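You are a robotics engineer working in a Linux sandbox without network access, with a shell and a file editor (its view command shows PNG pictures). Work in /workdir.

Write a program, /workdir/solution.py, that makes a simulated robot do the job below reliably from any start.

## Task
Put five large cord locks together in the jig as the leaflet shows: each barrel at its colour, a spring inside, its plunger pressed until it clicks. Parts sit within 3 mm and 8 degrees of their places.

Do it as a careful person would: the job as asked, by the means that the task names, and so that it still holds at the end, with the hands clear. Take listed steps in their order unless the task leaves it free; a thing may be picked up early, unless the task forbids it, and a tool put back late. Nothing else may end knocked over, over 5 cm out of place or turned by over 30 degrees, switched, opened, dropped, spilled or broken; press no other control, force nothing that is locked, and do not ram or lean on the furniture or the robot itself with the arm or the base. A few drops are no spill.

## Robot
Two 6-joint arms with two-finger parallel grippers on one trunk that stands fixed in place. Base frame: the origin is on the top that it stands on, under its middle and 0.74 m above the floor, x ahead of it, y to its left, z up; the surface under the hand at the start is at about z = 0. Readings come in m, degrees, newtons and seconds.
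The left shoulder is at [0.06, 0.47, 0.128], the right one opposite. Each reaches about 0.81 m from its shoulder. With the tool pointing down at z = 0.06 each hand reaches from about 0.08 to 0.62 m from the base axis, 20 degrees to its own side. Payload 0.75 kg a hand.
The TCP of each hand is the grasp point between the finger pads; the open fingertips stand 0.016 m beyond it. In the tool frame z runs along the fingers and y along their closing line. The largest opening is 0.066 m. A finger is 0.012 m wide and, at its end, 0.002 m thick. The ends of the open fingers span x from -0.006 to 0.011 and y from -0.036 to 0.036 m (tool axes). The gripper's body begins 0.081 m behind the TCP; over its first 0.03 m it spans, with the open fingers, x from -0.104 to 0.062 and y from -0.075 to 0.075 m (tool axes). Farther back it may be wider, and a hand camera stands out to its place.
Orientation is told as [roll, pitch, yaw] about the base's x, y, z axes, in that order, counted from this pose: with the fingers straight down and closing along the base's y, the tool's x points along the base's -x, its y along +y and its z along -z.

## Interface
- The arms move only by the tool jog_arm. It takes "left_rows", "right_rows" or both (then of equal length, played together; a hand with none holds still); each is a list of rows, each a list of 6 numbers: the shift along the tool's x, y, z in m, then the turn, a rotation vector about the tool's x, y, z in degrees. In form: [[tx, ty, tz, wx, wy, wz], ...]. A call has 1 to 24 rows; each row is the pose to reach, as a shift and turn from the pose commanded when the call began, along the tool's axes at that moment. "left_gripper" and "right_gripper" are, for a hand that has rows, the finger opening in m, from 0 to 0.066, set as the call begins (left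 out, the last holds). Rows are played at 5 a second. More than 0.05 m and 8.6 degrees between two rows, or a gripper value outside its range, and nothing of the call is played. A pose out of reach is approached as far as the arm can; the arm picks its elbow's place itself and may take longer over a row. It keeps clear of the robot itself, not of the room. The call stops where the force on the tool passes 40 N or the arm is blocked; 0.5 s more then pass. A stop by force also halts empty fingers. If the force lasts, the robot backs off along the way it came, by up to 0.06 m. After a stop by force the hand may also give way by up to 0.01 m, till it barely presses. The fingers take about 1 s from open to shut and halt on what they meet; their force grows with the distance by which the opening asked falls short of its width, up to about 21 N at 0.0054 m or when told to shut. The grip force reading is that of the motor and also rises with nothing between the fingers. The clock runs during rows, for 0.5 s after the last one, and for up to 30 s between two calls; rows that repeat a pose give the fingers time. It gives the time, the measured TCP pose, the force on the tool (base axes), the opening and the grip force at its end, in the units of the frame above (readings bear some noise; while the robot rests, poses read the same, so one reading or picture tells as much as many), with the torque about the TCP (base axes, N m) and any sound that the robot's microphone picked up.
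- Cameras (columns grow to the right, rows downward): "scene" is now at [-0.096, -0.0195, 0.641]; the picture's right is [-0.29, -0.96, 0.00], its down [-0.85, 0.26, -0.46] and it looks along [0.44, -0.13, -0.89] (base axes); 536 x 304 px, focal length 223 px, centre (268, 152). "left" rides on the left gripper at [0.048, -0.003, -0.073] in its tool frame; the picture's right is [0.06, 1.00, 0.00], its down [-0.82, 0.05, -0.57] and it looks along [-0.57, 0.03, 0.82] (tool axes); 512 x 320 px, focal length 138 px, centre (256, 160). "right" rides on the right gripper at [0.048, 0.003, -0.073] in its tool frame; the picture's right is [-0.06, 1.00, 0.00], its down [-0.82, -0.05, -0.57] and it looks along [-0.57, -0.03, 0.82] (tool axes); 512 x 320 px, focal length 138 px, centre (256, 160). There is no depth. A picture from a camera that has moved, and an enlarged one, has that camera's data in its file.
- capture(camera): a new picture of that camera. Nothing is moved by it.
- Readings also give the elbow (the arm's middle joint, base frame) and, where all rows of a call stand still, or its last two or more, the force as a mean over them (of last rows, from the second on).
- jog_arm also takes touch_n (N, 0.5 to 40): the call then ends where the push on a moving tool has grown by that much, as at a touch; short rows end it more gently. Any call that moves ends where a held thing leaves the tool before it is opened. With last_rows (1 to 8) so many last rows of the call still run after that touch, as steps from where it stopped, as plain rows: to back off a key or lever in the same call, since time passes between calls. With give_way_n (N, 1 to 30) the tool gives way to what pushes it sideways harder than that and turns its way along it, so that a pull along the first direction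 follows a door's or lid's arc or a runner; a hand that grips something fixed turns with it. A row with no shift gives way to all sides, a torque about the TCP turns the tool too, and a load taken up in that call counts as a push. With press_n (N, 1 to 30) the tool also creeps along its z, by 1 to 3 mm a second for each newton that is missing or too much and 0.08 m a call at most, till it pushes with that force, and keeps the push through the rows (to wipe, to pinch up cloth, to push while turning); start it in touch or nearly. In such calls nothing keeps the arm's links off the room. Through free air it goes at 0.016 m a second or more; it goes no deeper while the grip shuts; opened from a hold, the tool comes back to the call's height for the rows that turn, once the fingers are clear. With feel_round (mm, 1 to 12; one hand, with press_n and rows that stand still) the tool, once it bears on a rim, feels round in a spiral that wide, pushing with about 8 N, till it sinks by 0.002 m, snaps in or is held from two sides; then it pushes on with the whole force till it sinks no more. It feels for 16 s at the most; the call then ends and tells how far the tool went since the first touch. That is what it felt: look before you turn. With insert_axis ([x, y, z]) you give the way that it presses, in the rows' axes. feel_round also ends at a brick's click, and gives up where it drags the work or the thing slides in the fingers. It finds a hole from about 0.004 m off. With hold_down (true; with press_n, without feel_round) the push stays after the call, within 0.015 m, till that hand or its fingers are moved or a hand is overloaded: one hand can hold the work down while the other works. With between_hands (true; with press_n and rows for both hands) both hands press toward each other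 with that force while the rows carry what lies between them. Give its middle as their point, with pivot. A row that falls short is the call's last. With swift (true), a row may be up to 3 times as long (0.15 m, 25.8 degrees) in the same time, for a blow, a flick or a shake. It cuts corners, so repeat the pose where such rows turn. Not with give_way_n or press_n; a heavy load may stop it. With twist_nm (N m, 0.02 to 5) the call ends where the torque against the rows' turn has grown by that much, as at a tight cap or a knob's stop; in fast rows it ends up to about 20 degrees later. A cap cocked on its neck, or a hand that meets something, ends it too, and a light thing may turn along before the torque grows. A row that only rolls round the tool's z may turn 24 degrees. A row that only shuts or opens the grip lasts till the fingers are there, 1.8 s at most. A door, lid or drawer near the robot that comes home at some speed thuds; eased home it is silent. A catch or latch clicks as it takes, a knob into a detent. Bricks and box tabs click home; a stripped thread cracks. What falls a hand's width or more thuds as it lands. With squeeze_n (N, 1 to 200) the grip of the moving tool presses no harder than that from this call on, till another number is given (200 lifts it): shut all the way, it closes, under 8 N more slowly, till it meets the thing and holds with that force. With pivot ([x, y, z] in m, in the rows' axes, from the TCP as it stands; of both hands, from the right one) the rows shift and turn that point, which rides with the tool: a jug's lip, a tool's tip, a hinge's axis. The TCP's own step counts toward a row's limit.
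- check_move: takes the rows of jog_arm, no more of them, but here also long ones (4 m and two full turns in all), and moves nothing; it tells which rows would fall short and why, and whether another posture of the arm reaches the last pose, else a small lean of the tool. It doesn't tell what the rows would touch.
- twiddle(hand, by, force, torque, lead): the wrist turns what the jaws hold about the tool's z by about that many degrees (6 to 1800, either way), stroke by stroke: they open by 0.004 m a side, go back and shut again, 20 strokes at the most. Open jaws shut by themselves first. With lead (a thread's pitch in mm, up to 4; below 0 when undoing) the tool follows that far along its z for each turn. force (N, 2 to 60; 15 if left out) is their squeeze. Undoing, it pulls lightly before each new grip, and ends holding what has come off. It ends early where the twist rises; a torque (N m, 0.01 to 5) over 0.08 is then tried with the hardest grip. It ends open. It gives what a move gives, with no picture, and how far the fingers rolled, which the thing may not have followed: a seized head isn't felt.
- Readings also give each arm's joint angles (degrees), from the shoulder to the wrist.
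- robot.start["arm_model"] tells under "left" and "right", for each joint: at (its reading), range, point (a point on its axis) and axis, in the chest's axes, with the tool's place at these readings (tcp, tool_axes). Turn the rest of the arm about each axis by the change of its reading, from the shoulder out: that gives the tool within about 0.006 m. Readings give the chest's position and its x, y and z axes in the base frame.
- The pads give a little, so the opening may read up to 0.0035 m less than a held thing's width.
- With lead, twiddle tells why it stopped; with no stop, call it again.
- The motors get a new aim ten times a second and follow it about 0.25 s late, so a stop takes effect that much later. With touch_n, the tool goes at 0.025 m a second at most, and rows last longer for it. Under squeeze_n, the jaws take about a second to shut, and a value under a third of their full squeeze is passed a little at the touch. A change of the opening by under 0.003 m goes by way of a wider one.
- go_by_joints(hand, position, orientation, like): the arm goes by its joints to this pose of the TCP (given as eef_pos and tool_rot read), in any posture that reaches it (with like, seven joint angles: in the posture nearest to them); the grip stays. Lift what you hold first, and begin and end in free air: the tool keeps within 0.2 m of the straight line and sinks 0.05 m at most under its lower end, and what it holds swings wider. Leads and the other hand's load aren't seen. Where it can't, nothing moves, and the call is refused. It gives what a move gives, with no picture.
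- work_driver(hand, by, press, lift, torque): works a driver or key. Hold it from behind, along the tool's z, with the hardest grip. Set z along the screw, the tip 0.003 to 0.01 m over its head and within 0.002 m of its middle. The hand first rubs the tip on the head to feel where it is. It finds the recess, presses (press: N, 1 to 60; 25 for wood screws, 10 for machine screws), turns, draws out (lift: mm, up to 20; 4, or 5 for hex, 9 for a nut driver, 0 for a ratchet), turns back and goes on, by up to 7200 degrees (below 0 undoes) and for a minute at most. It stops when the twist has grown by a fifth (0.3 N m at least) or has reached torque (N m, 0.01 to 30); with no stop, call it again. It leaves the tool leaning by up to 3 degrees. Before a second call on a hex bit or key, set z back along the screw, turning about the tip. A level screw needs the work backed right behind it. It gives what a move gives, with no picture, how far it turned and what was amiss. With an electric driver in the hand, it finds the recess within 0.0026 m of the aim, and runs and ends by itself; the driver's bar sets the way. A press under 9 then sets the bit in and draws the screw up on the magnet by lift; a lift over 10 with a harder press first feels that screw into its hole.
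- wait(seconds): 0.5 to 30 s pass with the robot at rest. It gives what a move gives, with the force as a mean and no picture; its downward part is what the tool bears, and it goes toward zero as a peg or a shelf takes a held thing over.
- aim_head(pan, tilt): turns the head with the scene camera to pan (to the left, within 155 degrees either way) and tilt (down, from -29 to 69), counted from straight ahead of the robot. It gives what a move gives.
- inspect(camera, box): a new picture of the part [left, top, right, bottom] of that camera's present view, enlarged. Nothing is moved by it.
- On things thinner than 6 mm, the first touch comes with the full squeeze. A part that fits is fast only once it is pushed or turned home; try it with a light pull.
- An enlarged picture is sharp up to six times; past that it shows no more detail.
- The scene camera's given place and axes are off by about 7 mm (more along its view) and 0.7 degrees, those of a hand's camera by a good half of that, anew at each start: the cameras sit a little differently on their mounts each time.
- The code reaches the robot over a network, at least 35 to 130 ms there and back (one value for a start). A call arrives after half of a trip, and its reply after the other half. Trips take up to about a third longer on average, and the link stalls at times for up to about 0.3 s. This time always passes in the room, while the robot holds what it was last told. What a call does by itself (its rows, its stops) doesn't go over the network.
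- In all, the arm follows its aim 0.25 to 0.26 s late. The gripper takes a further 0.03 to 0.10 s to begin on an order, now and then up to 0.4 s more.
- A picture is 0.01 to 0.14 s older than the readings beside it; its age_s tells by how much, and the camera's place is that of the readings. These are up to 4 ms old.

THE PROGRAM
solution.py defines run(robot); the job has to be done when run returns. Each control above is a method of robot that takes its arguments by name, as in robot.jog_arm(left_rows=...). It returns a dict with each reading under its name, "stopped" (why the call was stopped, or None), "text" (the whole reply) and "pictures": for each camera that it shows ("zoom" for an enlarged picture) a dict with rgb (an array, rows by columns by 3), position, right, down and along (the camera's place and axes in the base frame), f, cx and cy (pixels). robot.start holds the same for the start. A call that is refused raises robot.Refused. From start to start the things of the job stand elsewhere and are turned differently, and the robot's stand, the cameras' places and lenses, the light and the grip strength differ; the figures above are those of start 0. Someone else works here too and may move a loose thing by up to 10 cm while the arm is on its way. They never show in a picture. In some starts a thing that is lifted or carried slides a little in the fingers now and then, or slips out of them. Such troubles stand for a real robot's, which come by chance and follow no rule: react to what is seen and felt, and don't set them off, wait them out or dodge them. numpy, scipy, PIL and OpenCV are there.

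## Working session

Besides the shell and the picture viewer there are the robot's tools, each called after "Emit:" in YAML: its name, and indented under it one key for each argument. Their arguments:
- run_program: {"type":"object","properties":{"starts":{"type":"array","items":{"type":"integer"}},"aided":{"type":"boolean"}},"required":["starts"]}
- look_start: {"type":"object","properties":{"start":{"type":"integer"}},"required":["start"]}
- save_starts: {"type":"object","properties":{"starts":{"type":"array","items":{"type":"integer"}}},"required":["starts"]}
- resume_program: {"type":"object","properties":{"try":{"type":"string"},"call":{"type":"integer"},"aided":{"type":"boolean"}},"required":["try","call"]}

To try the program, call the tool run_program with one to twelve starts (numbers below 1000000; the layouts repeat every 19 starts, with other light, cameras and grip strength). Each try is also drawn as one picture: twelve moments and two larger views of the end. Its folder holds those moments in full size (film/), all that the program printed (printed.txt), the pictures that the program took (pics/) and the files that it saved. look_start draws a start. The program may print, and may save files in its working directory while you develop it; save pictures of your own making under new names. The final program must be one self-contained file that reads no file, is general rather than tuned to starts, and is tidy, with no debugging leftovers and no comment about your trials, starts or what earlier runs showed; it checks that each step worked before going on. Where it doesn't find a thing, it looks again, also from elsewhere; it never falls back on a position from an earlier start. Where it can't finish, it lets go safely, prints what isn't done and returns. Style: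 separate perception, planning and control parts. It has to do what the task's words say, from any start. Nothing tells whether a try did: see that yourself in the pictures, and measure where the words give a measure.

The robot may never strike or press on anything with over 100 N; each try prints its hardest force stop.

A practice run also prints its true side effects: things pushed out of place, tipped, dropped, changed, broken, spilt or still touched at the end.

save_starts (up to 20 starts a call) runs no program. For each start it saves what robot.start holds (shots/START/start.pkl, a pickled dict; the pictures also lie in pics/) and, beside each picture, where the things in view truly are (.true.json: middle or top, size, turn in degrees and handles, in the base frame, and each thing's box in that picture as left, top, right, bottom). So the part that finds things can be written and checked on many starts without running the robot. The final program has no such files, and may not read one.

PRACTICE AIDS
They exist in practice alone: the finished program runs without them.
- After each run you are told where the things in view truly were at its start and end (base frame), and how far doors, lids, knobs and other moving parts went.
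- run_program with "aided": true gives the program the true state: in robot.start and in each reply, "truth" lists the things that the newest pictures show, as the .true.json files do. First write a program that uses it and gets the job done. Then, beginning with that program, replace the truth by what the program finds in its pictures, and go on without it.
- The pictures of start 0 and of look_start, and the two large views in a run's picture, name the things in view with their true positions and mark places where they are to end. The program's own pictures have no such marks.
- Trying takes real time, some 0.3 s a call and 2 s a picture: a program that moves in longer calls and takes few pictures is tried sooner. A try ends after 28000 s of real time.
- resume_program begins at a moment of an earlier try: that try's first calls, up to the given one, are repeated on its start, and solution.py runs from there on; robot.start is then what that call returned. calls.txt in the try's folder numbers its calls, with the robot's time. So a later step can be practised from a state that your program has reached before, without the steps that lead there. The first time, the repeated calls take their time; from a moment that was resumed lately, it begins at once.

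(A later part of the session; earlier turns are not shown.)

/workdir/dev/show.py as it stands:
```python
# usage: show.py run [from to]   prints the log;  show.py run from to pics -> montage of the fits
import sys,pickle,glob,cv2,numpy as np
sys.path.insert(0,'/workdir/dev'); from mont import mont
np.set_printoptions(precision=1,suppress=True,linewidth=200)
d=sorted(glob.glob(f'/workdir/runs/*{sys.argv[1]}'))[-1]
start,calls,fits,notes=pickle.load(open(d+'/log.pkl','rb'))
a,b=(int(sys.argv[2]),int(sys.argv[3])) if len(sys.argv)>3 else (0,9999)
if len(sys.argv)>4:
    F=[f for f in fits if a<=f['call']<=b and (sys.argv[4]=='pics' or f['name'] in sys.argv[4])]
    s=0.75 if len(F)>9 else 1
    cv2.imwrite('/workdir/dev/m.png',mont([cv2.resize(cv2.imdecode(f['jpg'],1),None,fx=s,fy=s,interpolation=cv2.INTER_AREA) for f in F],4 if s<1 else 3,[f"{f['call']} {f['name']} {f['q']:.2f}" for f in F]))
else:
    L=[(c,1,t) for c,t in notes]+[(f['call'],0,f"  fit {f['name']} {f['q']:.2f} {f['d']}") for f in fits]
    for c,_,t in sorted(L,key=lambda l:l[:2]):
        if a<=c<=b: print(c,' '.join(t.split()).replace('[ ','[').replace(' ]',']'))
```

```bash
cd /workdir; python3 dev/show.py start1 77 400 | cut -c1-90; python3 dev/show.py start1 77 175 pics
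```

```text
77 land l [-0.2 0.1 0.] [0.1 0.2 0.2] q [48. -11. 126. -2. 61. -81.]
78 fit barrel 0.81 [0.5 0. -0. -0. 0.4 3.9]
79 land l [-0.6 0. 0.] [0. 0.1 -0.1] q [48. -5. 132. -2. 50. -76.]
80 fit barrel 0.81 [0.1 -0.1 0.2 0. -0.1 0.2]
81 glide l [-0.1 -0.6 -0.3] [0.2 0.2 -0.1] F [1. -0.4 3.3] w 32.6
83 glide l [-1.3 1.8 3.9] [-0.1 -0. 0.1] F [0.7 -0.6 -4.7] w 18.9
84 fit barrel 0.82 [-0.1 -0.9 0.6 0.1 0.1 -0.1]
85 land l [-1. 1.7 -3.6] [0.2 0.3 0.] q [56. 26. 74. -2. 78. -32.]
86 fit barrel 0.78 [-1.1 -0.1 -0.1 0. -0. 0.3]
87 fit jig 0.80 [-0.7 0.6 -1.4 0.4 0.8 0.]
88 land l [-0.3 -0.3 -2.] [0.1 0.5 0.] q [57. 29. 78. -2. 70. -32.]
89 land l [-0.4 0. -1.3] [0.1 0.1 -0.1] q [57. 29. 78. -2. 70. -32.]
90 fit barrel 0.78 [-0.2 -0. 0.3 -0.1 0.1 0.]
91 fit jig 0.79 [0.7 -0.1 0.4 0.1 -0.5 1.2]
92 glide l [0. 0.3 0.7] [-0.1 0.2 -0.1] F [1.5 -1.2 2.2] w 18.9
93 glide l [0.3 -0.2 3.8] [-0.1 0.1 -0.1] F [0.3 -0.8 11.1] w 18.9
95 glide l [-2. 3.5 -0.8] [0.6 0.9 -0.1] F [-0.4 -1.4 -3.9] w 33.0
95 PLAN yellow barrel left cost 0.0 lean 0 at [199.1 135.2]
96 land l [-0.4 0.3 -1.7] [-0.2 0.2 -0.2] q [69. 5. 108. -2. 64. 13.]
97 fit barrel 0.85 [0.2 -0.5 0.3 -0.2 0.5 0.6]
98 land l [-0.8 1. -1.7] [-0.3 0.1 0.2] q [69. 10. 112. -2. 55. 13.]
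99 land l [-0.6 1. -0.9] [0.1 0.2 0.1] q [68. 10. 112. -1. 55. 12.]
100 land l [-0.5 0.4 -2.4] [-0. 0.4 -0.] q [68. 10. 112. -1. 55. 13.]
101 fit barrel 0.81 [0.4 0.1 0.2 0. -0.1 0.2]
102 glide l [0.8 -2.6 3.4] [0.1 -0.3 -0.] F [0.3 -2.3 4.] w 33.0
103 glide l [0.1 0.6 -1.1] [0. -0.1 -0.1] F [0.8 -2.4 2.6] w 33.0
105 glide l [-0.8 1.9 2.3] [-0.2 0.6 -0.3] F [0.1 0.3 -4.5] w 18.9
106 fit barrel 0.74 [1.2 -0.6 0.7 0. -0.5 0.1]
107 land l [-1.5 1.5 -4.6] [0.1 0.5 -0.] q [59. 32. 63. -2. 82. -30.]
108 fit barrel 0.79 [0.7 -0.6 -0.5 -0. 0.1 0.1]
109 fit jig 0.74 [-0.8 -0.7 -1.2 -0.5 1.1 -0.2]
110 land l [-0.4 1.2 -2.8] [0.2 0.2 0.] q [59. 36. 68. -2. 75. -30.]
111 land l [-0.9 -0.1 -1.6] [0.2 0.3 -0.2] q [59. 36. 67. -2. 75. -30.]
112 land l [0.3 -0.1 -0.] [0.1 0.1 -0.1] q [59. 36. 67. -2. 75. -30.]
113 fit barrel 0.77 [-0. 0.4 0.6 0. 0. 0.1]
114 fit jig 0.71 [0.7 -0.1 1.1 -0.2 -0.5 1.1]
115 glide l [-0.2 0.4 -2.] [0.2 0.3 0.3] F [1.4 -3.2 2.7] w 18.9
116 glide l [0.1 0.3 3.] [0. 0.1 0.3] F [2.4 -4.2 12.8] w 18.9
118 glide l [-1.3 2.2 -1.9] [0.6 0.8 -0.] F [0.4 -0.1 -5.3] w 33.0
118 PLAN spring for the red lock left cost 3.3 lean 0 at [337.8 175.3]
120 land l [-0.7 0.5 -1.9] [-0.3 -0.3 0.1] q [48. 12. 98. -2. 66. 119.]
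121 fit spring 0.77 [1.8 -0.3 -3.7 0.1 -0.6 -0.]
122 land l [-1. -0. -1.2] [-0.1 -0.3 0.2] q [48. 18. 105. -2. 54. 119.]
123 land l [-0.5 -0.5 -0.5] [-0.1 -0. -0.2] q [48. 18. 104. -2. 54. 120.]
124 fit spring 0.73 [1.5 0.6 -0.4 -0. -0.6 0.1]
125 land l [-0. 0.5 -0.3] [0.1 -0.1 -0.2] q [48. 18. 105. -3. 54. 120.]
126 fit spring 0.73 [-0.3 -0.1 -0. 0.1 -0.3 0.1]
127 glide l [-0.1 0.5 -0.5] [-0.2 -0. -0.] F [0.5 -0.4 2.5] w 24.8
129 glide l [-1.8 2. 1.2] [-0.7 -0.3 0.1] F [0. -0.6 -5.1] w 10.5
130 fit spring 0.84 [1.2 1.2 -2. -0.4 3.6 0.]
132 land l [-1. 0.4 -2.5] [-0.1 0.4 0.3] q [56. 23. 80. -0. 71. -33.]
133 fit spring 0.86 [0.6 -2.4 -2.1 0.3 3. -0.]
134 fit jig 0.71 [-1.3 0. -1.2 -0.1 1. 0.5]
135 land l [-0. 1.2 -2.4] [0.2 0.3 0.3] q [55. 24. 85. 2. 63. -35.]
136 land l [-0.9 1.3 -1.8] [-0. 0.2 -0.2] q [55. 24. 85. 2. 63. -34.]
137 land l [-0.4 -1.5 -1.7] [0. 0.3 0.1] q [55. 24. 84. 2. 63. -35.]
138 land l [-0.5 -0.6 0.3] [0. 0.1 0.1] q [55. 24. 85. 2. 63. -35.]
139 land l [-0.7 -0.4 0.7] [0. 0.2 -0.] q [55. 24. 85. 2. 63. -35.]
140 land l [0.7 0.1 0.1] [-0.2 -0.2 0.] q [55. 24. 85. 2. 63. -35.]
141 land l [0.2 0.6 0.2] [0.1 0. -0.] q [55. 24. 85. 2. 63. -35.]
142 land l [1.1 0.3 -1.1] [0. 0.2 -0.1] q [55. 24. 85. 2. 63. -35.]
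143 fit spring 0.80 [1. 0.5 -2. -0.2 4.8 -0.]
144 fit jig 0.70 [0.1 0.2 0.1 0.1 0. 1.2]
145 land l [-0.4 0.6 0.9] [0.1 -0.1 -0.] q [54. 21. 90. 5. 57. -38.]
146 land l [0.3 0.3 -0.7] [-0. 0. 0.] q [54. 21. 90. 5. 57. -38.]
147 fit spring 0.72 [0.5 -0.1 -2.3 -0.2 7.6 0.]
148 fit jig 0.72 [-0.2 0.1 0.4 0.1 -0.2 1.2]
149 land l [-0.4 -1. -0.1] [-0.1 -0. 0.2] q [51. 17. 97. 12. 48. -44.]
150 land l [-0.8 0.5 -0.3] [0. -0.1 -0.1] q [51. 17. 98. 12. 48. -44.]
151 land l [-0.2 0.8 -0.7] [0.1 0.1 -0.1] q [51. 17. 97. 12. 49. -44.]
152 land l [0.2 -0.6 0.5] [-0.1 -0. -0.1] q [51. 17. 97. 12. 48. -44.]
153 land l [1.3 -0.3 0.3] [0.1 -0. -0.1] q [51. 17. 97. 12. 49. -45.]
154 land l [0.2 0.2 -0.2] [-0.1 0.1 0.] q [51. 17. 97. 12. 48. -44.]
155 fit spring 0.79 [0. 0.2 0. -0. -0.4 -0.]
156 fit jig 0.70 [-0.4 0.4 0.3 -0.1 0.1 1.2]
157 glide l [-0.6 0.7 0.4] [0.2 0.1 -0.] F [-0.7 0. 3.] w 10.5
158 glide l [0.4 0.1 0.8] [0.1 -0. 0.1] F [1.4 -1.1 3.6] w 10.5
160 glide l [-1.8 1.4 -0.2] [0.4 0.4 0.1] F [0.1 -0.1 -4.9] w 24.7
160 PLAN spring for the yellow lock left cost 3.5 lean 10 at [415.3 14.3]
162 land l [-1.3 1.5 -4.2] [-0.1 -0.6 -0.] q [51. 41. 52. 3. 75. 153.]
163 fit spring 0.84 [-1.4 -0.3 -3.6 -0.4 0.1 0.5]
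164 land l [-0.9 1. -5.1] [-0. -0.6 0.1] q [51. 44. 61. 4. 64. 152.]
165 land l [-0.4 1.1 -5.8] [-0.2 -0.3 -0.] q [51. 44. 61. 4. 63. 152.]
166 land l [-0.7 0.6 0.4] [-0.1 -0.4 0.] q [51. 44. 60. 4. 64. 152.]
167 land l [-1.1 0.8 0.1] [-0.1 -0.1 -0.2] q [51. 44. 61. 4. 64. 152.]
168 land l [1.2 -0.6 2.7] [0.2 0.4 0.2] q [51. 44. 60. 4. 64. 152.]
169 fit spring 0.03 [1.9 -0.6 -0.3 0.1 0. 0.]
170 glide l [-1.5 2.5 -4.9] [-0.5 -1.1 0.2] F [-0.5 -0.5 -4.2] w 24.7
186 PLAN spring for the yellow lock left cost 3.3 lean 0 at [398.8 112.9]
187 land l [-0.8 0.8 -4.4] [-0.6 0.2 0.2] q [47. 29. 72. -2. 76. 56.]
188 fit spring 0.84 [0.9 -0.3 -3.4 -0.1 -0.6 -0.1]
189 land l [-0.6 -0.7 -2.4] [-0.5 0.2 0.1] q [48. 34. 78. -2. 65. 56.]
190 fit spring 0.77 [0.9 0.2 -0.4 0.3 -0.5 0.1]
191 land l [-0.7 -0.5 -3.1] [-0.5 0.1 -0.1] q [48. 34. 78. -3. 64. 57.]
192 land l [0.5 0.5 -1.1] [-0.3 0. 0.1] q [48. 34. 79. -3. 64. 56.]
193 fit spring 0.79 [-0.3 -0. 0.4 0.1 -0.3 0.1]
194 glide l [0.3 1.1 -0.5] [0.1 0.2 -0.4] F [1.1 -1.3 2.8] w 24.7
196 glide l [-2.1 2.4 -2.5] [-1. 0.8 -0.] F [0.4 -0.2 -5.] w 10.5
197 fit spring 0.45 [3.5 2.3 -5.2 -0.8 3.2 -0.]
199 land l [-0.7 1.1 -3.8] [0.3 0.4 -0.] q [58. 29. 70. -1. 75. -30.]
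200 fit spring 0.76 [0.7 -2.7 -1. -0.1 -5.1 0.]
201 fit jig 0.71 [0.2 -1. 0. -0.3 0.2 -0.2]
202 land l [-1.6 0.3 -4.3] [0.1 0.4 -0.1] q [59. 35. 67. -4. 77. -29.]
203 land l [-1.1 1.5 -0.6] [0. 0.3 -0.1] q [59. 34. 67. -4. 77. -29.]
204 land l [-0.6 0. -3.2] [0.2 0.1 -0.1] q [59. 35. 66. -3. 77. -29.]
205 land l [0.5 0.1 -0.3] [0. 0.1 -0.1] q [59. 35. 66. -3. 78. -29.]
206 land l [0.9 -0.2 0.9] [0. -0. 0.3] q [59. 35. 66. -3. 78. -29.]
207 land l [-0.9 -1.5 -0.5] [-0. -0.1 -0.1] q [59. 35. 66. -3. 77. -29.]
208 land l [0.3 -0.4 0.6] [-0. 0. -0.1] q [59. 35. 66. -3. 78. -29.]
209 land l [1.7 1.6 1.3] [-0.2 -0.2 -0.1] q [59. 34. 67. -3. 77. -29.]
210 fit spring 0.72 [2. -0.2 -2.1 -1.2 -4.7 -0.1]
211 fit jig 0.70 [-0.4 -0. 0.8 -0.1 0.1 1.3]
212 land l [0.9 0.4 -0.6] [0.2 0.2 0.1] q [60. 38. 61. -7. 84. -28.]
213 land l [-1.5 0.7 -1.1] [0.3 0.2 0.] q [61. 37. 61. -6. 84. -27.]
214 land l [-1.4 -2.1 0.3] [-0.3 -0.1 0.2] q [61. 38. 61. -7. 83. -27.]
215 land l [0.5 0.3 1.] [0.1 -0. 0.2] q [60. 38. 61. -7. 84. -27.]
216 land l [0.6 -0.8 -1.1] [-0.2 0.1 -0.2] q [61. 38. 61. -7. 83. -27.]
217 land l [0.2 -0.4 -1.2] [0.1 -0.1 -0.2] q [61. 38. 61. -7. 83. -27.]
218 land l [0.5 1.4 0.] [-0.1 0.1 0.2] q [60. 37. 62. -7. 83. -27.]
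219 land l [-0.5 0.9 1.4] [-0. -0.1 0.1] q [61. 37. 62. -7. 83. -27.]
220 fit spring 0.66 [-1.5 -0.5 1.4 0.5 1.6 0.1]
221 fit jig 0.71 [0.2 0. 0.2 -0.1 -0.1 1.1]
222 land l [0.1 0. -0.8] [0.3 -0. -0.1] q [60. 37. 62. -5. 82. -28.]
223 fit spring 0.80 [0.4 0.5 3. -0.1 -6. -0.]
224 fit jig 0.70 [-0. 0.1 -0.3 0.3 -0.1 1.1]
225 land l [-0.2 1.2 -0.1] [0. -0.2 -0.2] q [61. 41. 56. -8. 88. -27.]
226 land l [-0.3 0.5 -1.5] [0.4 0.5 -0.] q [61. 42. 55. -8. 90. -27.]
227 land l [-0.2 -2. -0.] [-0.2 -0.1 0.3] q [62. 42. 55. -9. 89. -27.]
228 land l [0.5 -0.2 -0.2] [0.2 0.1 -0.1] q [61. 42. 55. -8. 89. -27.]
229 fit spring 0.66 [0.1 -0.1 -4.9 -0.3 -5.5 -0.1]
230 fit jig 0.65 [0.4 0. -0.1 0.1 -0.3 1.1]
231 glide l [-0.4 2.6 -1.3] [0.5 0.1 0.3] F [-6.2 14.5 -2.4] w 10.5
232 glide l [-0.1 2.8 -1.3] [0.4 0.3 0.2] F [-5.8 10.9 -1.] w 10.5
234 glide l [-1.3 2.4 -1.8] [0.5 0.9 0.1] F [-1.4 2.1 -4.3] w 24.5
234 PLAN red plunger right cost 1.0 lean 20 at [413.9 -226.8]
237 land r [-2.4 0.3 -2.6] [-0.1 0.4 0.] q [35. 6. 109. -1. 45. 8.]
238 fit plunger 0.82 [4.5 -2.1 -0.3 -0.1 -0. 0.3]
239 land r [-1.4 0.2 -2.7] [0.1 0.5 -0.3] q [35. 11. 114. -2. 34. 9.]
240 land r [-0.4 0.8 0.1] [-0.1 0.4 -0.1] q [35. 11. 114. -1. 35. 9.]
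241 fit plunger 0.77 [-0. 0.1 -0. -0. 0.1 0.5]
242 glide r [-0.9 -0.2 -0.5] [-0.2 -0.2 0.2] F [0.8 1.2 2.3] w 33.0
244 glide r [-1. -2. 3.] [0.2 0.6 0.2] F [-0.1 0.4 -4.1] w 18.5
245 fit plunger 0.87 [0.1 -0.3 0.3 -0.3 -0.1 -0.]
246 land r [-1.9 -2.2 -8.4] [-0.4 1.1 0.2] q [60. 44. 45. 11. 73. -30.]
247 fit plunger 0.79 [0.4 0.6 0.1 0.1 0. -0.2]
248 fit jig 0.74 [-0.1 0.6 2.1 0.1 -1.1 0.]
249 land r [-2. -0.5 -5.3] [-0.5 0.8 0.] q [60. 46. 47. 11. 70. -31.]
250 land r [0.1 -0.2 -0.7] [0. -0.1 -0.2] q [60. 45. 48. 11. 69. -31.]
251 fit plunger 0.83 [0.2 0. -0.2 -0. -0.1 0.1]
252 fit jig 0.69 [0.4 -0.2 0. 0.2 -0.2 1.3]
253 glide r [1.6 -1.2 -0.7] [0.1 0.2 0.5] F [1.6 3. 2.5] w 18.4
254 glide r [0.8 -0. 2.2] [0.1 -0.1 0.5] F [1.1 0.6 7.] w 18.4
255 press [0.8 0.3 -0.8] [2.6 3. 11.] 18.4 []
256 press [0.7 0.3 -1.] [1.9 2.5 13.7] 18.4 []
257 press [1. 1. -1.1] [0.5 -0.9 15.4] 18.4 []
258 press [1. 1.2 -1.1] [0.2 -2.5 19.1] 18.4 []
259 press [1.2 2.5 -1.2] [0.7 -1.7 20.3] 18.7 []
260 press [1.3 3.8 -1.2] [-1.1 -0.6 21.9] 18.7 []
261 press [1.3 5.8 -1.5] [-1.1 -0.5 24.1] 18.7 []
262 press [1.4 6.4 -1.6] [-0.6 -0.7 25.9] 18.9 []
263 press [1.5 8. -2.8] [0.1 0.6 27.8] 18.9 []
264 press [1.4 8.8 -3.6] [1.2 0.3 30.2] 18.9 []
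265 press [1.5 8.9 -5.] [-0.8 -2.7 33.9] 18.5 []
266 press [1.7 8.7 -5.2] [-1.6 -4.4 37.2] 18.5 []
268 glide r [-0.8 -0.5 6.6] [0.4 -0.1 -1.] F [2.2 1.7 -3.7] w 18.5
271 land r [0.5 -0.3 -4.1] [-0.5 0.1 0.2] q [67. 33. 64. 20. 90. -112.]
272 fit plunger 0.31 [3.3 -0.4 1.7 -0.8 -7.1 1.3]
```

View /workdir/dev/m.png

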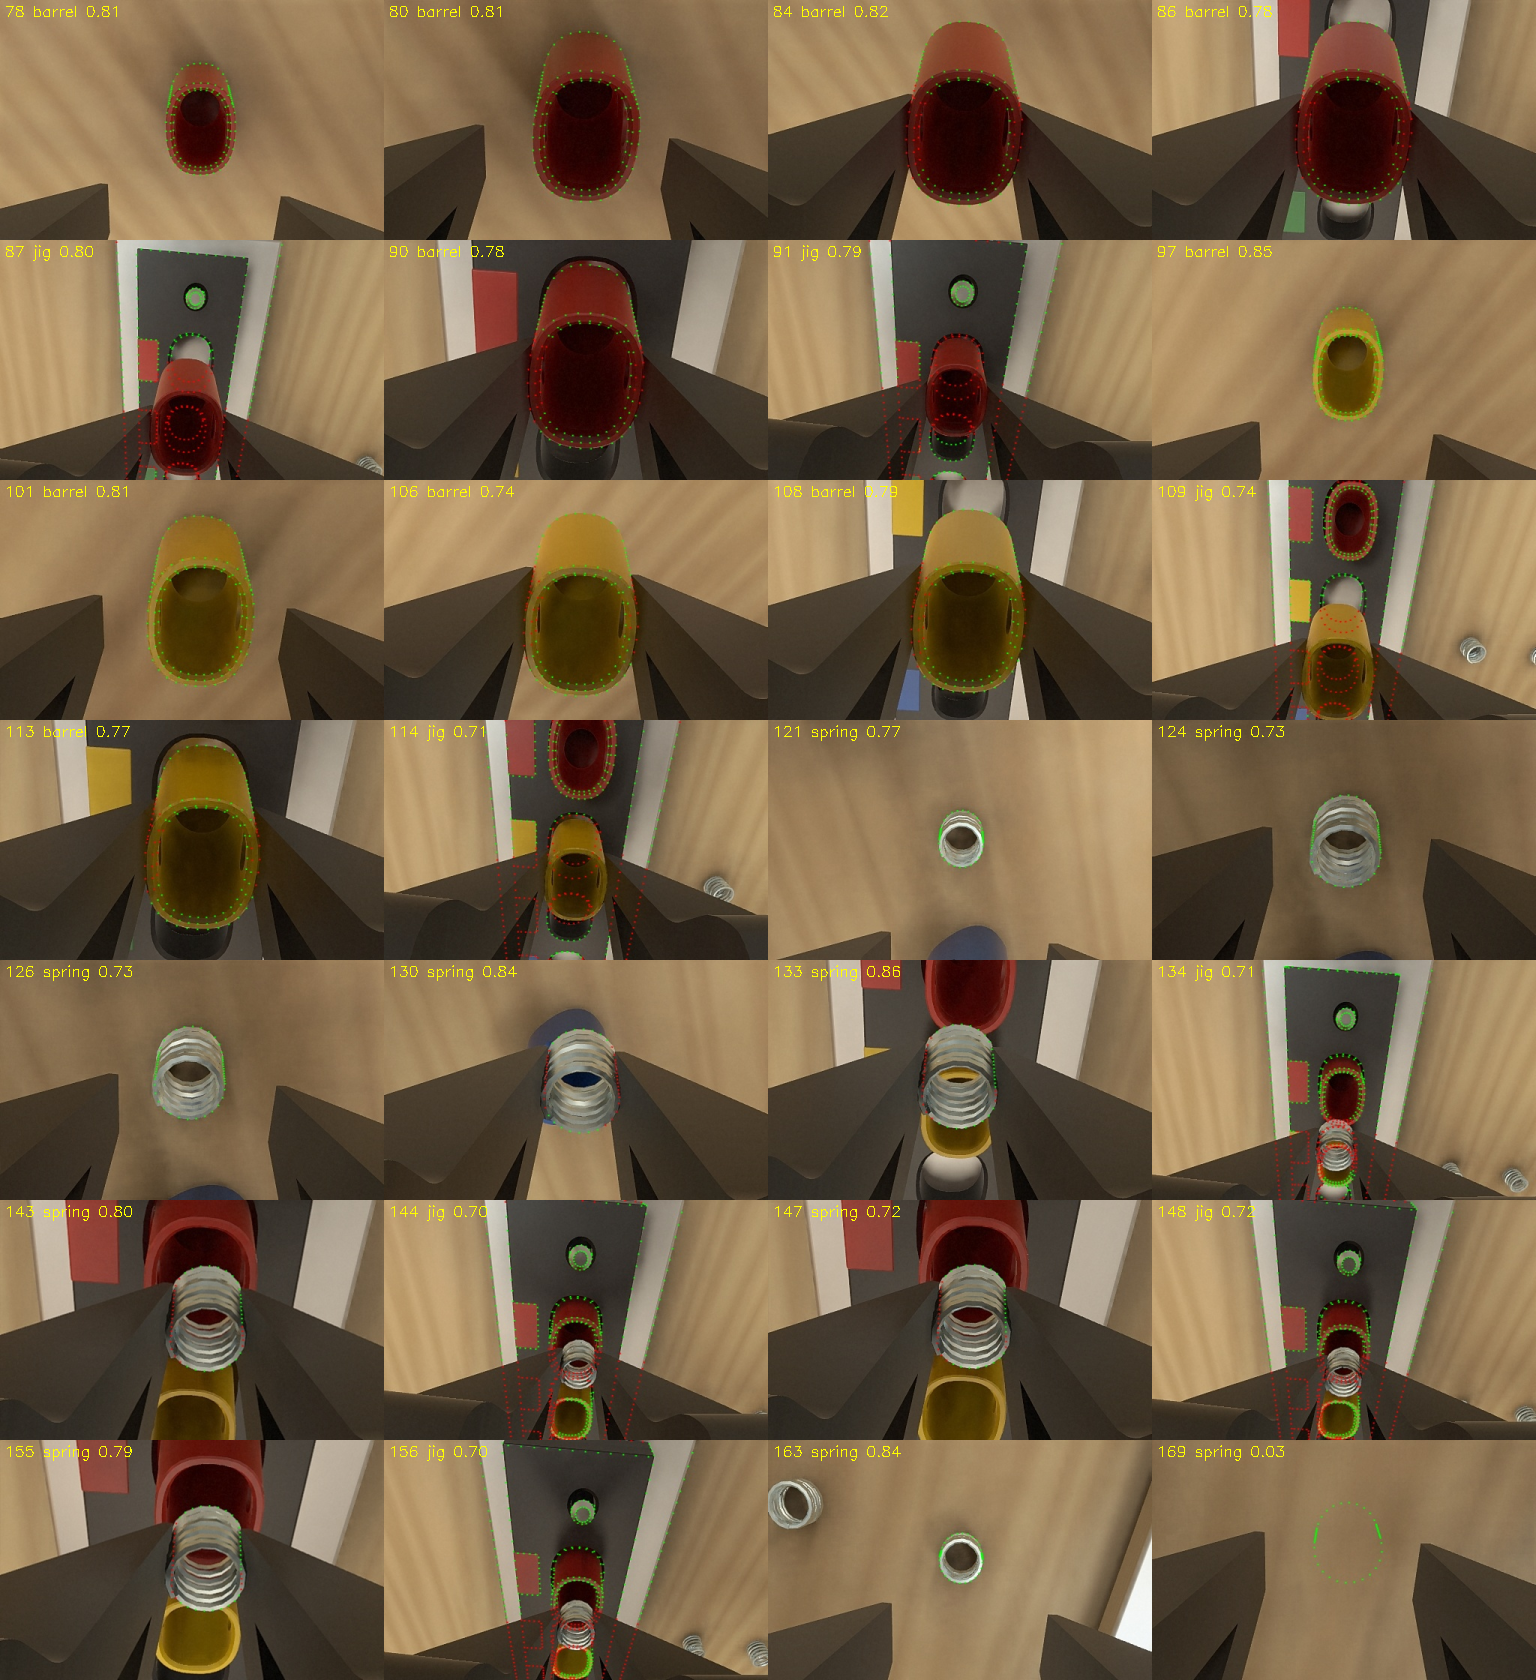

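```bash
cd /workdir; python3 dev/show.py start8 100 400 | grep -v "land\|fit" | cut -c1-90; cat > dev/tr.py <<'E'
import sys,pickle,glob
d=sorted(glob.glob(f'/workdir/runs/*{sys.argv[1]}'))[-1]
s,c,f,n=pickle.load(open(d+'/log.pkl','rb')); last={}
for i,(name,k,r) in enumerate(c,1):
    if not int(sys.argv[2])<=i<=int(sys.argv[3]) or not isinstance(r,dict): continue
    snd=[l for l in r['text'].split('\n') if 'sound' in l.lower() or 'hear' in l.lower() or 'click' in l]
    if snd: print(i,snd)
    if not r['pictures']: continue
    for t in r.get('truth',[]):
        if any(w in t['name'] for w in sys.argv[4].split(',')):
            key=(t['name'],tuple(t['centre']),t['tilt'])
            if key not in last and (len(sys.argv)<6 or t['centre'][2]>float(sys.argv[5])): last[key]=1; print(i,t['name'],t['centre'],'yaw',t['yaw'],'tilt',t['tilt'],t['foot_top_z'])
E
python3 dev/tr.py start1 120 272 spring,"red lock plunger" 0.017;  python3 dev/tr.py start8 120 320 spring,"red lock plunger" 0.017
```

```text
100 glide l [0.5 0.4 -0.1] [-0.2 -0. -0.1] F [-0.6 -0.9 3.5] w 18.9
101 glide l [0.5 -0.4 3.3] [-0.1 -0.1 -0.1] F [-0.3 0.7 9.7] w 18.9
103 glide l [-0.6 2.3 -1.1] [0.4 0.9 -0.1] F [1.3 -2.1 -4.9] w 33.0
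103 PLAN yellow barrel left cost 0.0 lean 0 at [247.4 250.3]
111 glide l [1.5 0.7 0.4] [-0.1 -0. 0.] F [0.1 -0.3 3.3] w 33.0
113 glide l [-0.7 1.7 4.3] [0.1 -0.1 -0.3] F [1. -0.7 -4.7] w 18.9
124 glide l [-0.1 -0.2 0.1] [0.3 -0.1 -0.2] F [0.5 -0.9 2.3] w 18.9
125 glide l [0.1 -0.3 3.4] [0.3 0. 0.1] F [2.2 -3.5 11.4] w 18.9
127 glide l [0.1 1.6 -2.8] [-0.3 -0.7 0.1] F [1.3 -2. -3.9] w 33.0
127 PLAN spring for the red lock left cost 3.3 lean 0 at [389.9 87.]
134 glide l [0.7 1.9 -1.5] [-0.5 0.1 0.2] F [-3.8 4.2 1.] w 25.0
136 glide l [-0.4 1.4 -1.6] [-1. -0.2 -0.3] F [1.7 -0.6 -3.6] w 10.6
169 glide l [-0.2 0.9 -1.5] [0.5 0.3 0.2] F [-1.8 3. 1.6] w 10.6
170 glide l [-0.1 0.8 -0.6] [0.5 0.3 0.2] F [-1.1 0.7 2.4] w 10.6
172 glide l [-0.7 1.9 -2.4] [0.4 0.8 -0.1] F [1.8 -1.9 -4.7] w 24.6
172 PLAN spring for the yellow lock left cost 3.3 lean 0 at [382.6 29.9]
180 glide l [-0.2 1.4 -2.5] [-0.1 0.1 0.2] F [-7.9 10.1 0.4] w 24.6
182 glide l [-0.9 1.9 0.3] [-0.3 -0.7 -0.1] F [5.1 -6.5 -0.4] w 10.6
213 glide l [-0.3 -1.3 -9.3] [-0.7 -0.8 -0.1] F [4.3 -7.5 1.4] w 10.6
214 glide l [-0.3 -1.5 -8.1] [-0.7 -0.6 -0.1] F [4.6 -7. 1.8] w 10.6
216 glide l [-1.2 1.2 -2.7] [-0.6 -0.7 0.1] F [0. -2.3 -3.9] w 11.5
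216 PLAN red plunger right cost 0.2 lean 0 at [348.3 -200.6]
225 glide r [0.4 -0.5 -0.2] [0. -0.2 -0.1] F [0.9 1.3 1.8] w 32.6
227 glide r [-0.9 -2.8 1.9] [-0.3 -0.1 0.1] F [1.3 -0.2 -4.3] w 18.6
243 glide r [-0.5 0.1 -0.2] [0. -0.3 -0.1] F [0.1 0.8 2.5] w 18.2
244 glide r [0.1 1.2 2.5] [-0.1 0.1 -0.1] F [0.6 -0.1 5.1] w 18.2
245 press [0.1 1.8 -1.5] [2.4 4.5 13.] 18.2 []
246 press [0.2 2.6 -1.5] [1.5 1.8 15.7] 18.2 []
247 press [0.3 2.9 -1.4] [-0.2 0.3 17.5] 18.2 []
248 press [0.8 3.3 -1.6] [-0.2 -1.1 21.9] 18.6 []
249 press [1.1 4.4 -1.8] [-2.2 -2.9 24.2] 18.6 []
250 press [1.5 5.3 -3.2] [-0.9 -0.4 25.] 18.6 []
251 press [0.9 6.7 -4.5] [-1.5 -3. 26.] 18.6 []
252 press [0.5 8.3 -4.7] [-2.7 -5.4 26.8] 18.6 []
253 press [0.6 9.8 -5.8] [-3.3 -4.4 30.4] 18.6 []
254 press [0.9 10.1 -6.2] [-4.6 -9.7 36.3] 18.6 []
256 glide r [-0.1 -0.2 7.7] [-0.1 0.1 -0.3] F [1.4 1.1 -3.4] w 18.2
262 glide r [0. -0.2 1.6] [0. 0.4 -0.2] F [0.6 2.4 10.2] w 18.2
264 glide r [-0.7 -2.5 -1.3] [1. 0.3 -0.2] F [0.5 1.2 -3.8] w 33.3
280 PLAN red plunger left cost 0.0 lean 0 at [179.4 -0.2]
288 glide l [-0.3 -0.3 2.3] [-0.2 0.1 0.5] F [-0.2 0.6 2.1] w 32.6
289 glide l [0.1 -0.8 -1.2] [0.2 -0. -0.2] F [-0.5 -2.2 2.2] w 32.6
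291 glide l [0.3 2.8 -1.1] [-0.9 0.3 -0.1] F [-0.1 -1.9 -2.8] w 18.2
302 glide l [0.3 -0.5 0.1] [-0.2 0. 0.1] F [0.7 -0.5 3.2] w 18.2
303 glide l [0.4 -0.5 1.8] [-0. -0.1 0.2] F [-1.3 3.2 6.1] w 18.2
304 press [0.6 -0.7 -1.2] [0.1 0.7 13.5] 18.2 []
305 press [0.7 -1.2 -1.3] [-1.2 1.6 17.8] 18.2 []
306 press [0.7 -1.4 -1.3] [-1.9 3.1 20.7] 18.2 []
307 press [1. -2.6 -1.7] [-3.6 5. 23.9] 18.6 []
308 press [1.4 -3.7 -3.3] [-3. 4.4 25.3] 18.6 []
309 press [1.3 -4.5 -4.6] [-3.6 4.6 28.9] 18.6 []
310 press [1.1 -5.8 -6.1] [-2.5 1.6 31.] 18.6 []
311 press [1.7 -6.3 -6.4] [-3.8 5.6 33.7] 18.6 []
313 glide l [0.2 -0.2 9.2] [-0.3 -0.3 0.2] F [5.2 -7.9 -0.9] w 18.6
130 large coil spring [0.343, 0.178, 0.103] yaw 14.0 tilt 1 [0.095, 0.11]
133 large coil spring [0.337, 0.08, 0.1] yaw -147.0 tilt 2 [0.092, 0.108]
143 large coil spring [0.341, 0.081, 0.068] yaw -146.0 tilt 4 [0.06, 0.076]
147 large coil spring [0.34, 0.084, 0.07] yaw -147.0 tilt 9 [0.061, 0.078]
155 large coil spring [0.339, 0.087, 0.071] yaw -147.0 tilt 17 [0.062, 0.081]
163 large coil spring [0.34, 0.075, 0.032] yaw -134.0 tilt 37 [0.021, 0.043]
197 large coil spring [0.404, 0.115, 0.099] yaw -98.0 tilt 1 [0.091, 0.106]
200 large coil spring [0.337, 0.047, 0.102] yaw 165.0 tilt 2 [0.094, 0.11]
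210 large coil spring [0.342, 0.046, 0.073] yaw 165.0 tilt 3 [0.065, 0.081]
211 large coil spring [0.342, 0.046, 0.072] yaw 165.0 tilt 3 [0.065, 0.08]
220 large coil spring [0.339, 0.047, 0.076] yaw 165.0 tilt 8 [0.068, 0.084]
223 large coil spring [0.341, 0.044, 0.073] yaw 165.0 tilt 7 [0.065, 0.081]
229 large coil spring [0.341, 0.043, 0.07] yaw 165.0 tilt 12 [0.061, 0.079]
238 large coil spring [0.34, 0.04, 0.031] yaw 164.0 tilt 29 [0.022, 0.041]
245 red lock plunger [0.416, -0.229, 0.109] yaw -150.0 tilt 1 [0.093, 0.125]
247 red lock plunger [0.338, 0.074, 0.096] yaw -90.0 tilt 1 [0.08, 0.112]
251 red lock plunger [0.341, 0.078, 0.068] yaw -90.0 tilt 1 [0.052, 0.084]
254 ['heard: snap']
268 ['heard: pop']
272 large coil spring [0.339, 0.077, 0.028] yaw -114.0 tilt 0 [0.02, 0.035]
272 red lock plunger [0.194, 0.0, 0.106] yaw 1.0 tilt 15 [0.087, 0.125]
137 large coil spring [0.383, 0.084, 0.097] yaw 13.0 tilt 2 [0.09, 0.105]
140 large coil spring [0.291, 0.032, 0.099] yaw -120.0 tilt 1 [0.091, 0.106]
148 large coil spring [0.29, 0.028, 0.07] yaw -120.0 tilt 6 [0.061, 0.078]
151 large coil spring [0.29, 0.03, 0.071] yaw -120.0 tilt 5 [0.063, 0.08]
157 large coil spring [0.29, 0.031, 0.075] yaw -119.0 tilt 4 [0.067, 0.083]
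167 large coil spring [0.288, 0.028, 0.074] yaw -120.0 tilt 6 [0.066, 0.082]
175 large coil spring [0.291, 0.027, 0.028] yaw -120.0 tilt 0 [0.02, 0.035]
183 large coil spring [0.378, 0.028, 0.1] yaw 41.0 tilt 1 [0.092, 0.108]
185 large coil spring [0.289, -0.01, 0.096] yaw 27.0 tilt 2 [0.089, 0.104]
192 large coil spring [0.291, -0.013, 0.068] yaw 27.0 tilt 5 [0.06, 0.076]
202 large coil spring [0.289, -0.014, 0.072] yaw 26.0 tilt 1 [0.064, 0.079]
205 large coil spring [0.291, -0.012, 0.072] yaw 26.0 tilt 7 [0.063, 0.08]
211 large coil spring [0.29, -0.011, 0.075] yaw 26.0 tilt 12 [0.066, 0.084]
221 large coil spring [0.29, 0.027, 0.028] yaw -120.0 tilt 0 [0.02, 0.035]
221 large coil spring [0.199, 0.466, 0.235] yaw -64.0 tilt 3 [0.228, 0.243]
224 large coil spring [0.199, 0.466, 0.236] yaw -64.0 tilt 3 [0.228, 0.244]
228 red lock plunger [0.342, -0.207, 0.108] yaw -179.0 tilt 1 [0.093, 0.124]
231 red lock plunger [0.29, 0.028, 0.099] yaw -90.0 tilt 1 [0.083, 0.115]
237 large coil spring [0.289, 0.026, 0.028] yaw -120.0 tilt 0 [0.02, 0.035]
237 red lock plunger [0.29, 0.026, 0.068] yaw -91.0 tilt 3 [0.052, 0.085]
241 red lock plunger [0.289, 0.026, 0.071] yaw -91.0 tilt 1 [0.055, 0.086]
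242 red lock plunger [0.289, 0.025, 0.07] yaw -91.0 tilt 1 [0.055, 0.086]
245 ['heard: snap']
256 ['heard: pop']
260 large coil spring [0.199, 0.466, 0.237] yaw -64.0 tilt 3 [0.229, 0.245]
260 red lock plunger [0.178, -0.004, 0.107] yaw -1.0 tilt 5 [0.091, 0.124]
292 red lock plunger [0.174, -0.001, 0.104] yaw 0.0 tilt 1 [0.088, 0.12]
294 red lock plunger [0.291, 0.029, 0.099] yaw -90.0 tilt 1 [0.083, 0.115]
300 red lock plunger [0.29, 0.027, 0.069] yaw -90.0 tilt 0 [0.054, 0.085]
303 ['heard: snap']
316 large coil spring [0.169, -0.003, 0.084] yaw -29.0 tilt 9 [0.076, 0.093]
316 red lock plunger [0.172, -0.002, 0.108] yaw -1.0 tilt 9 [0.09, 0.125]
```

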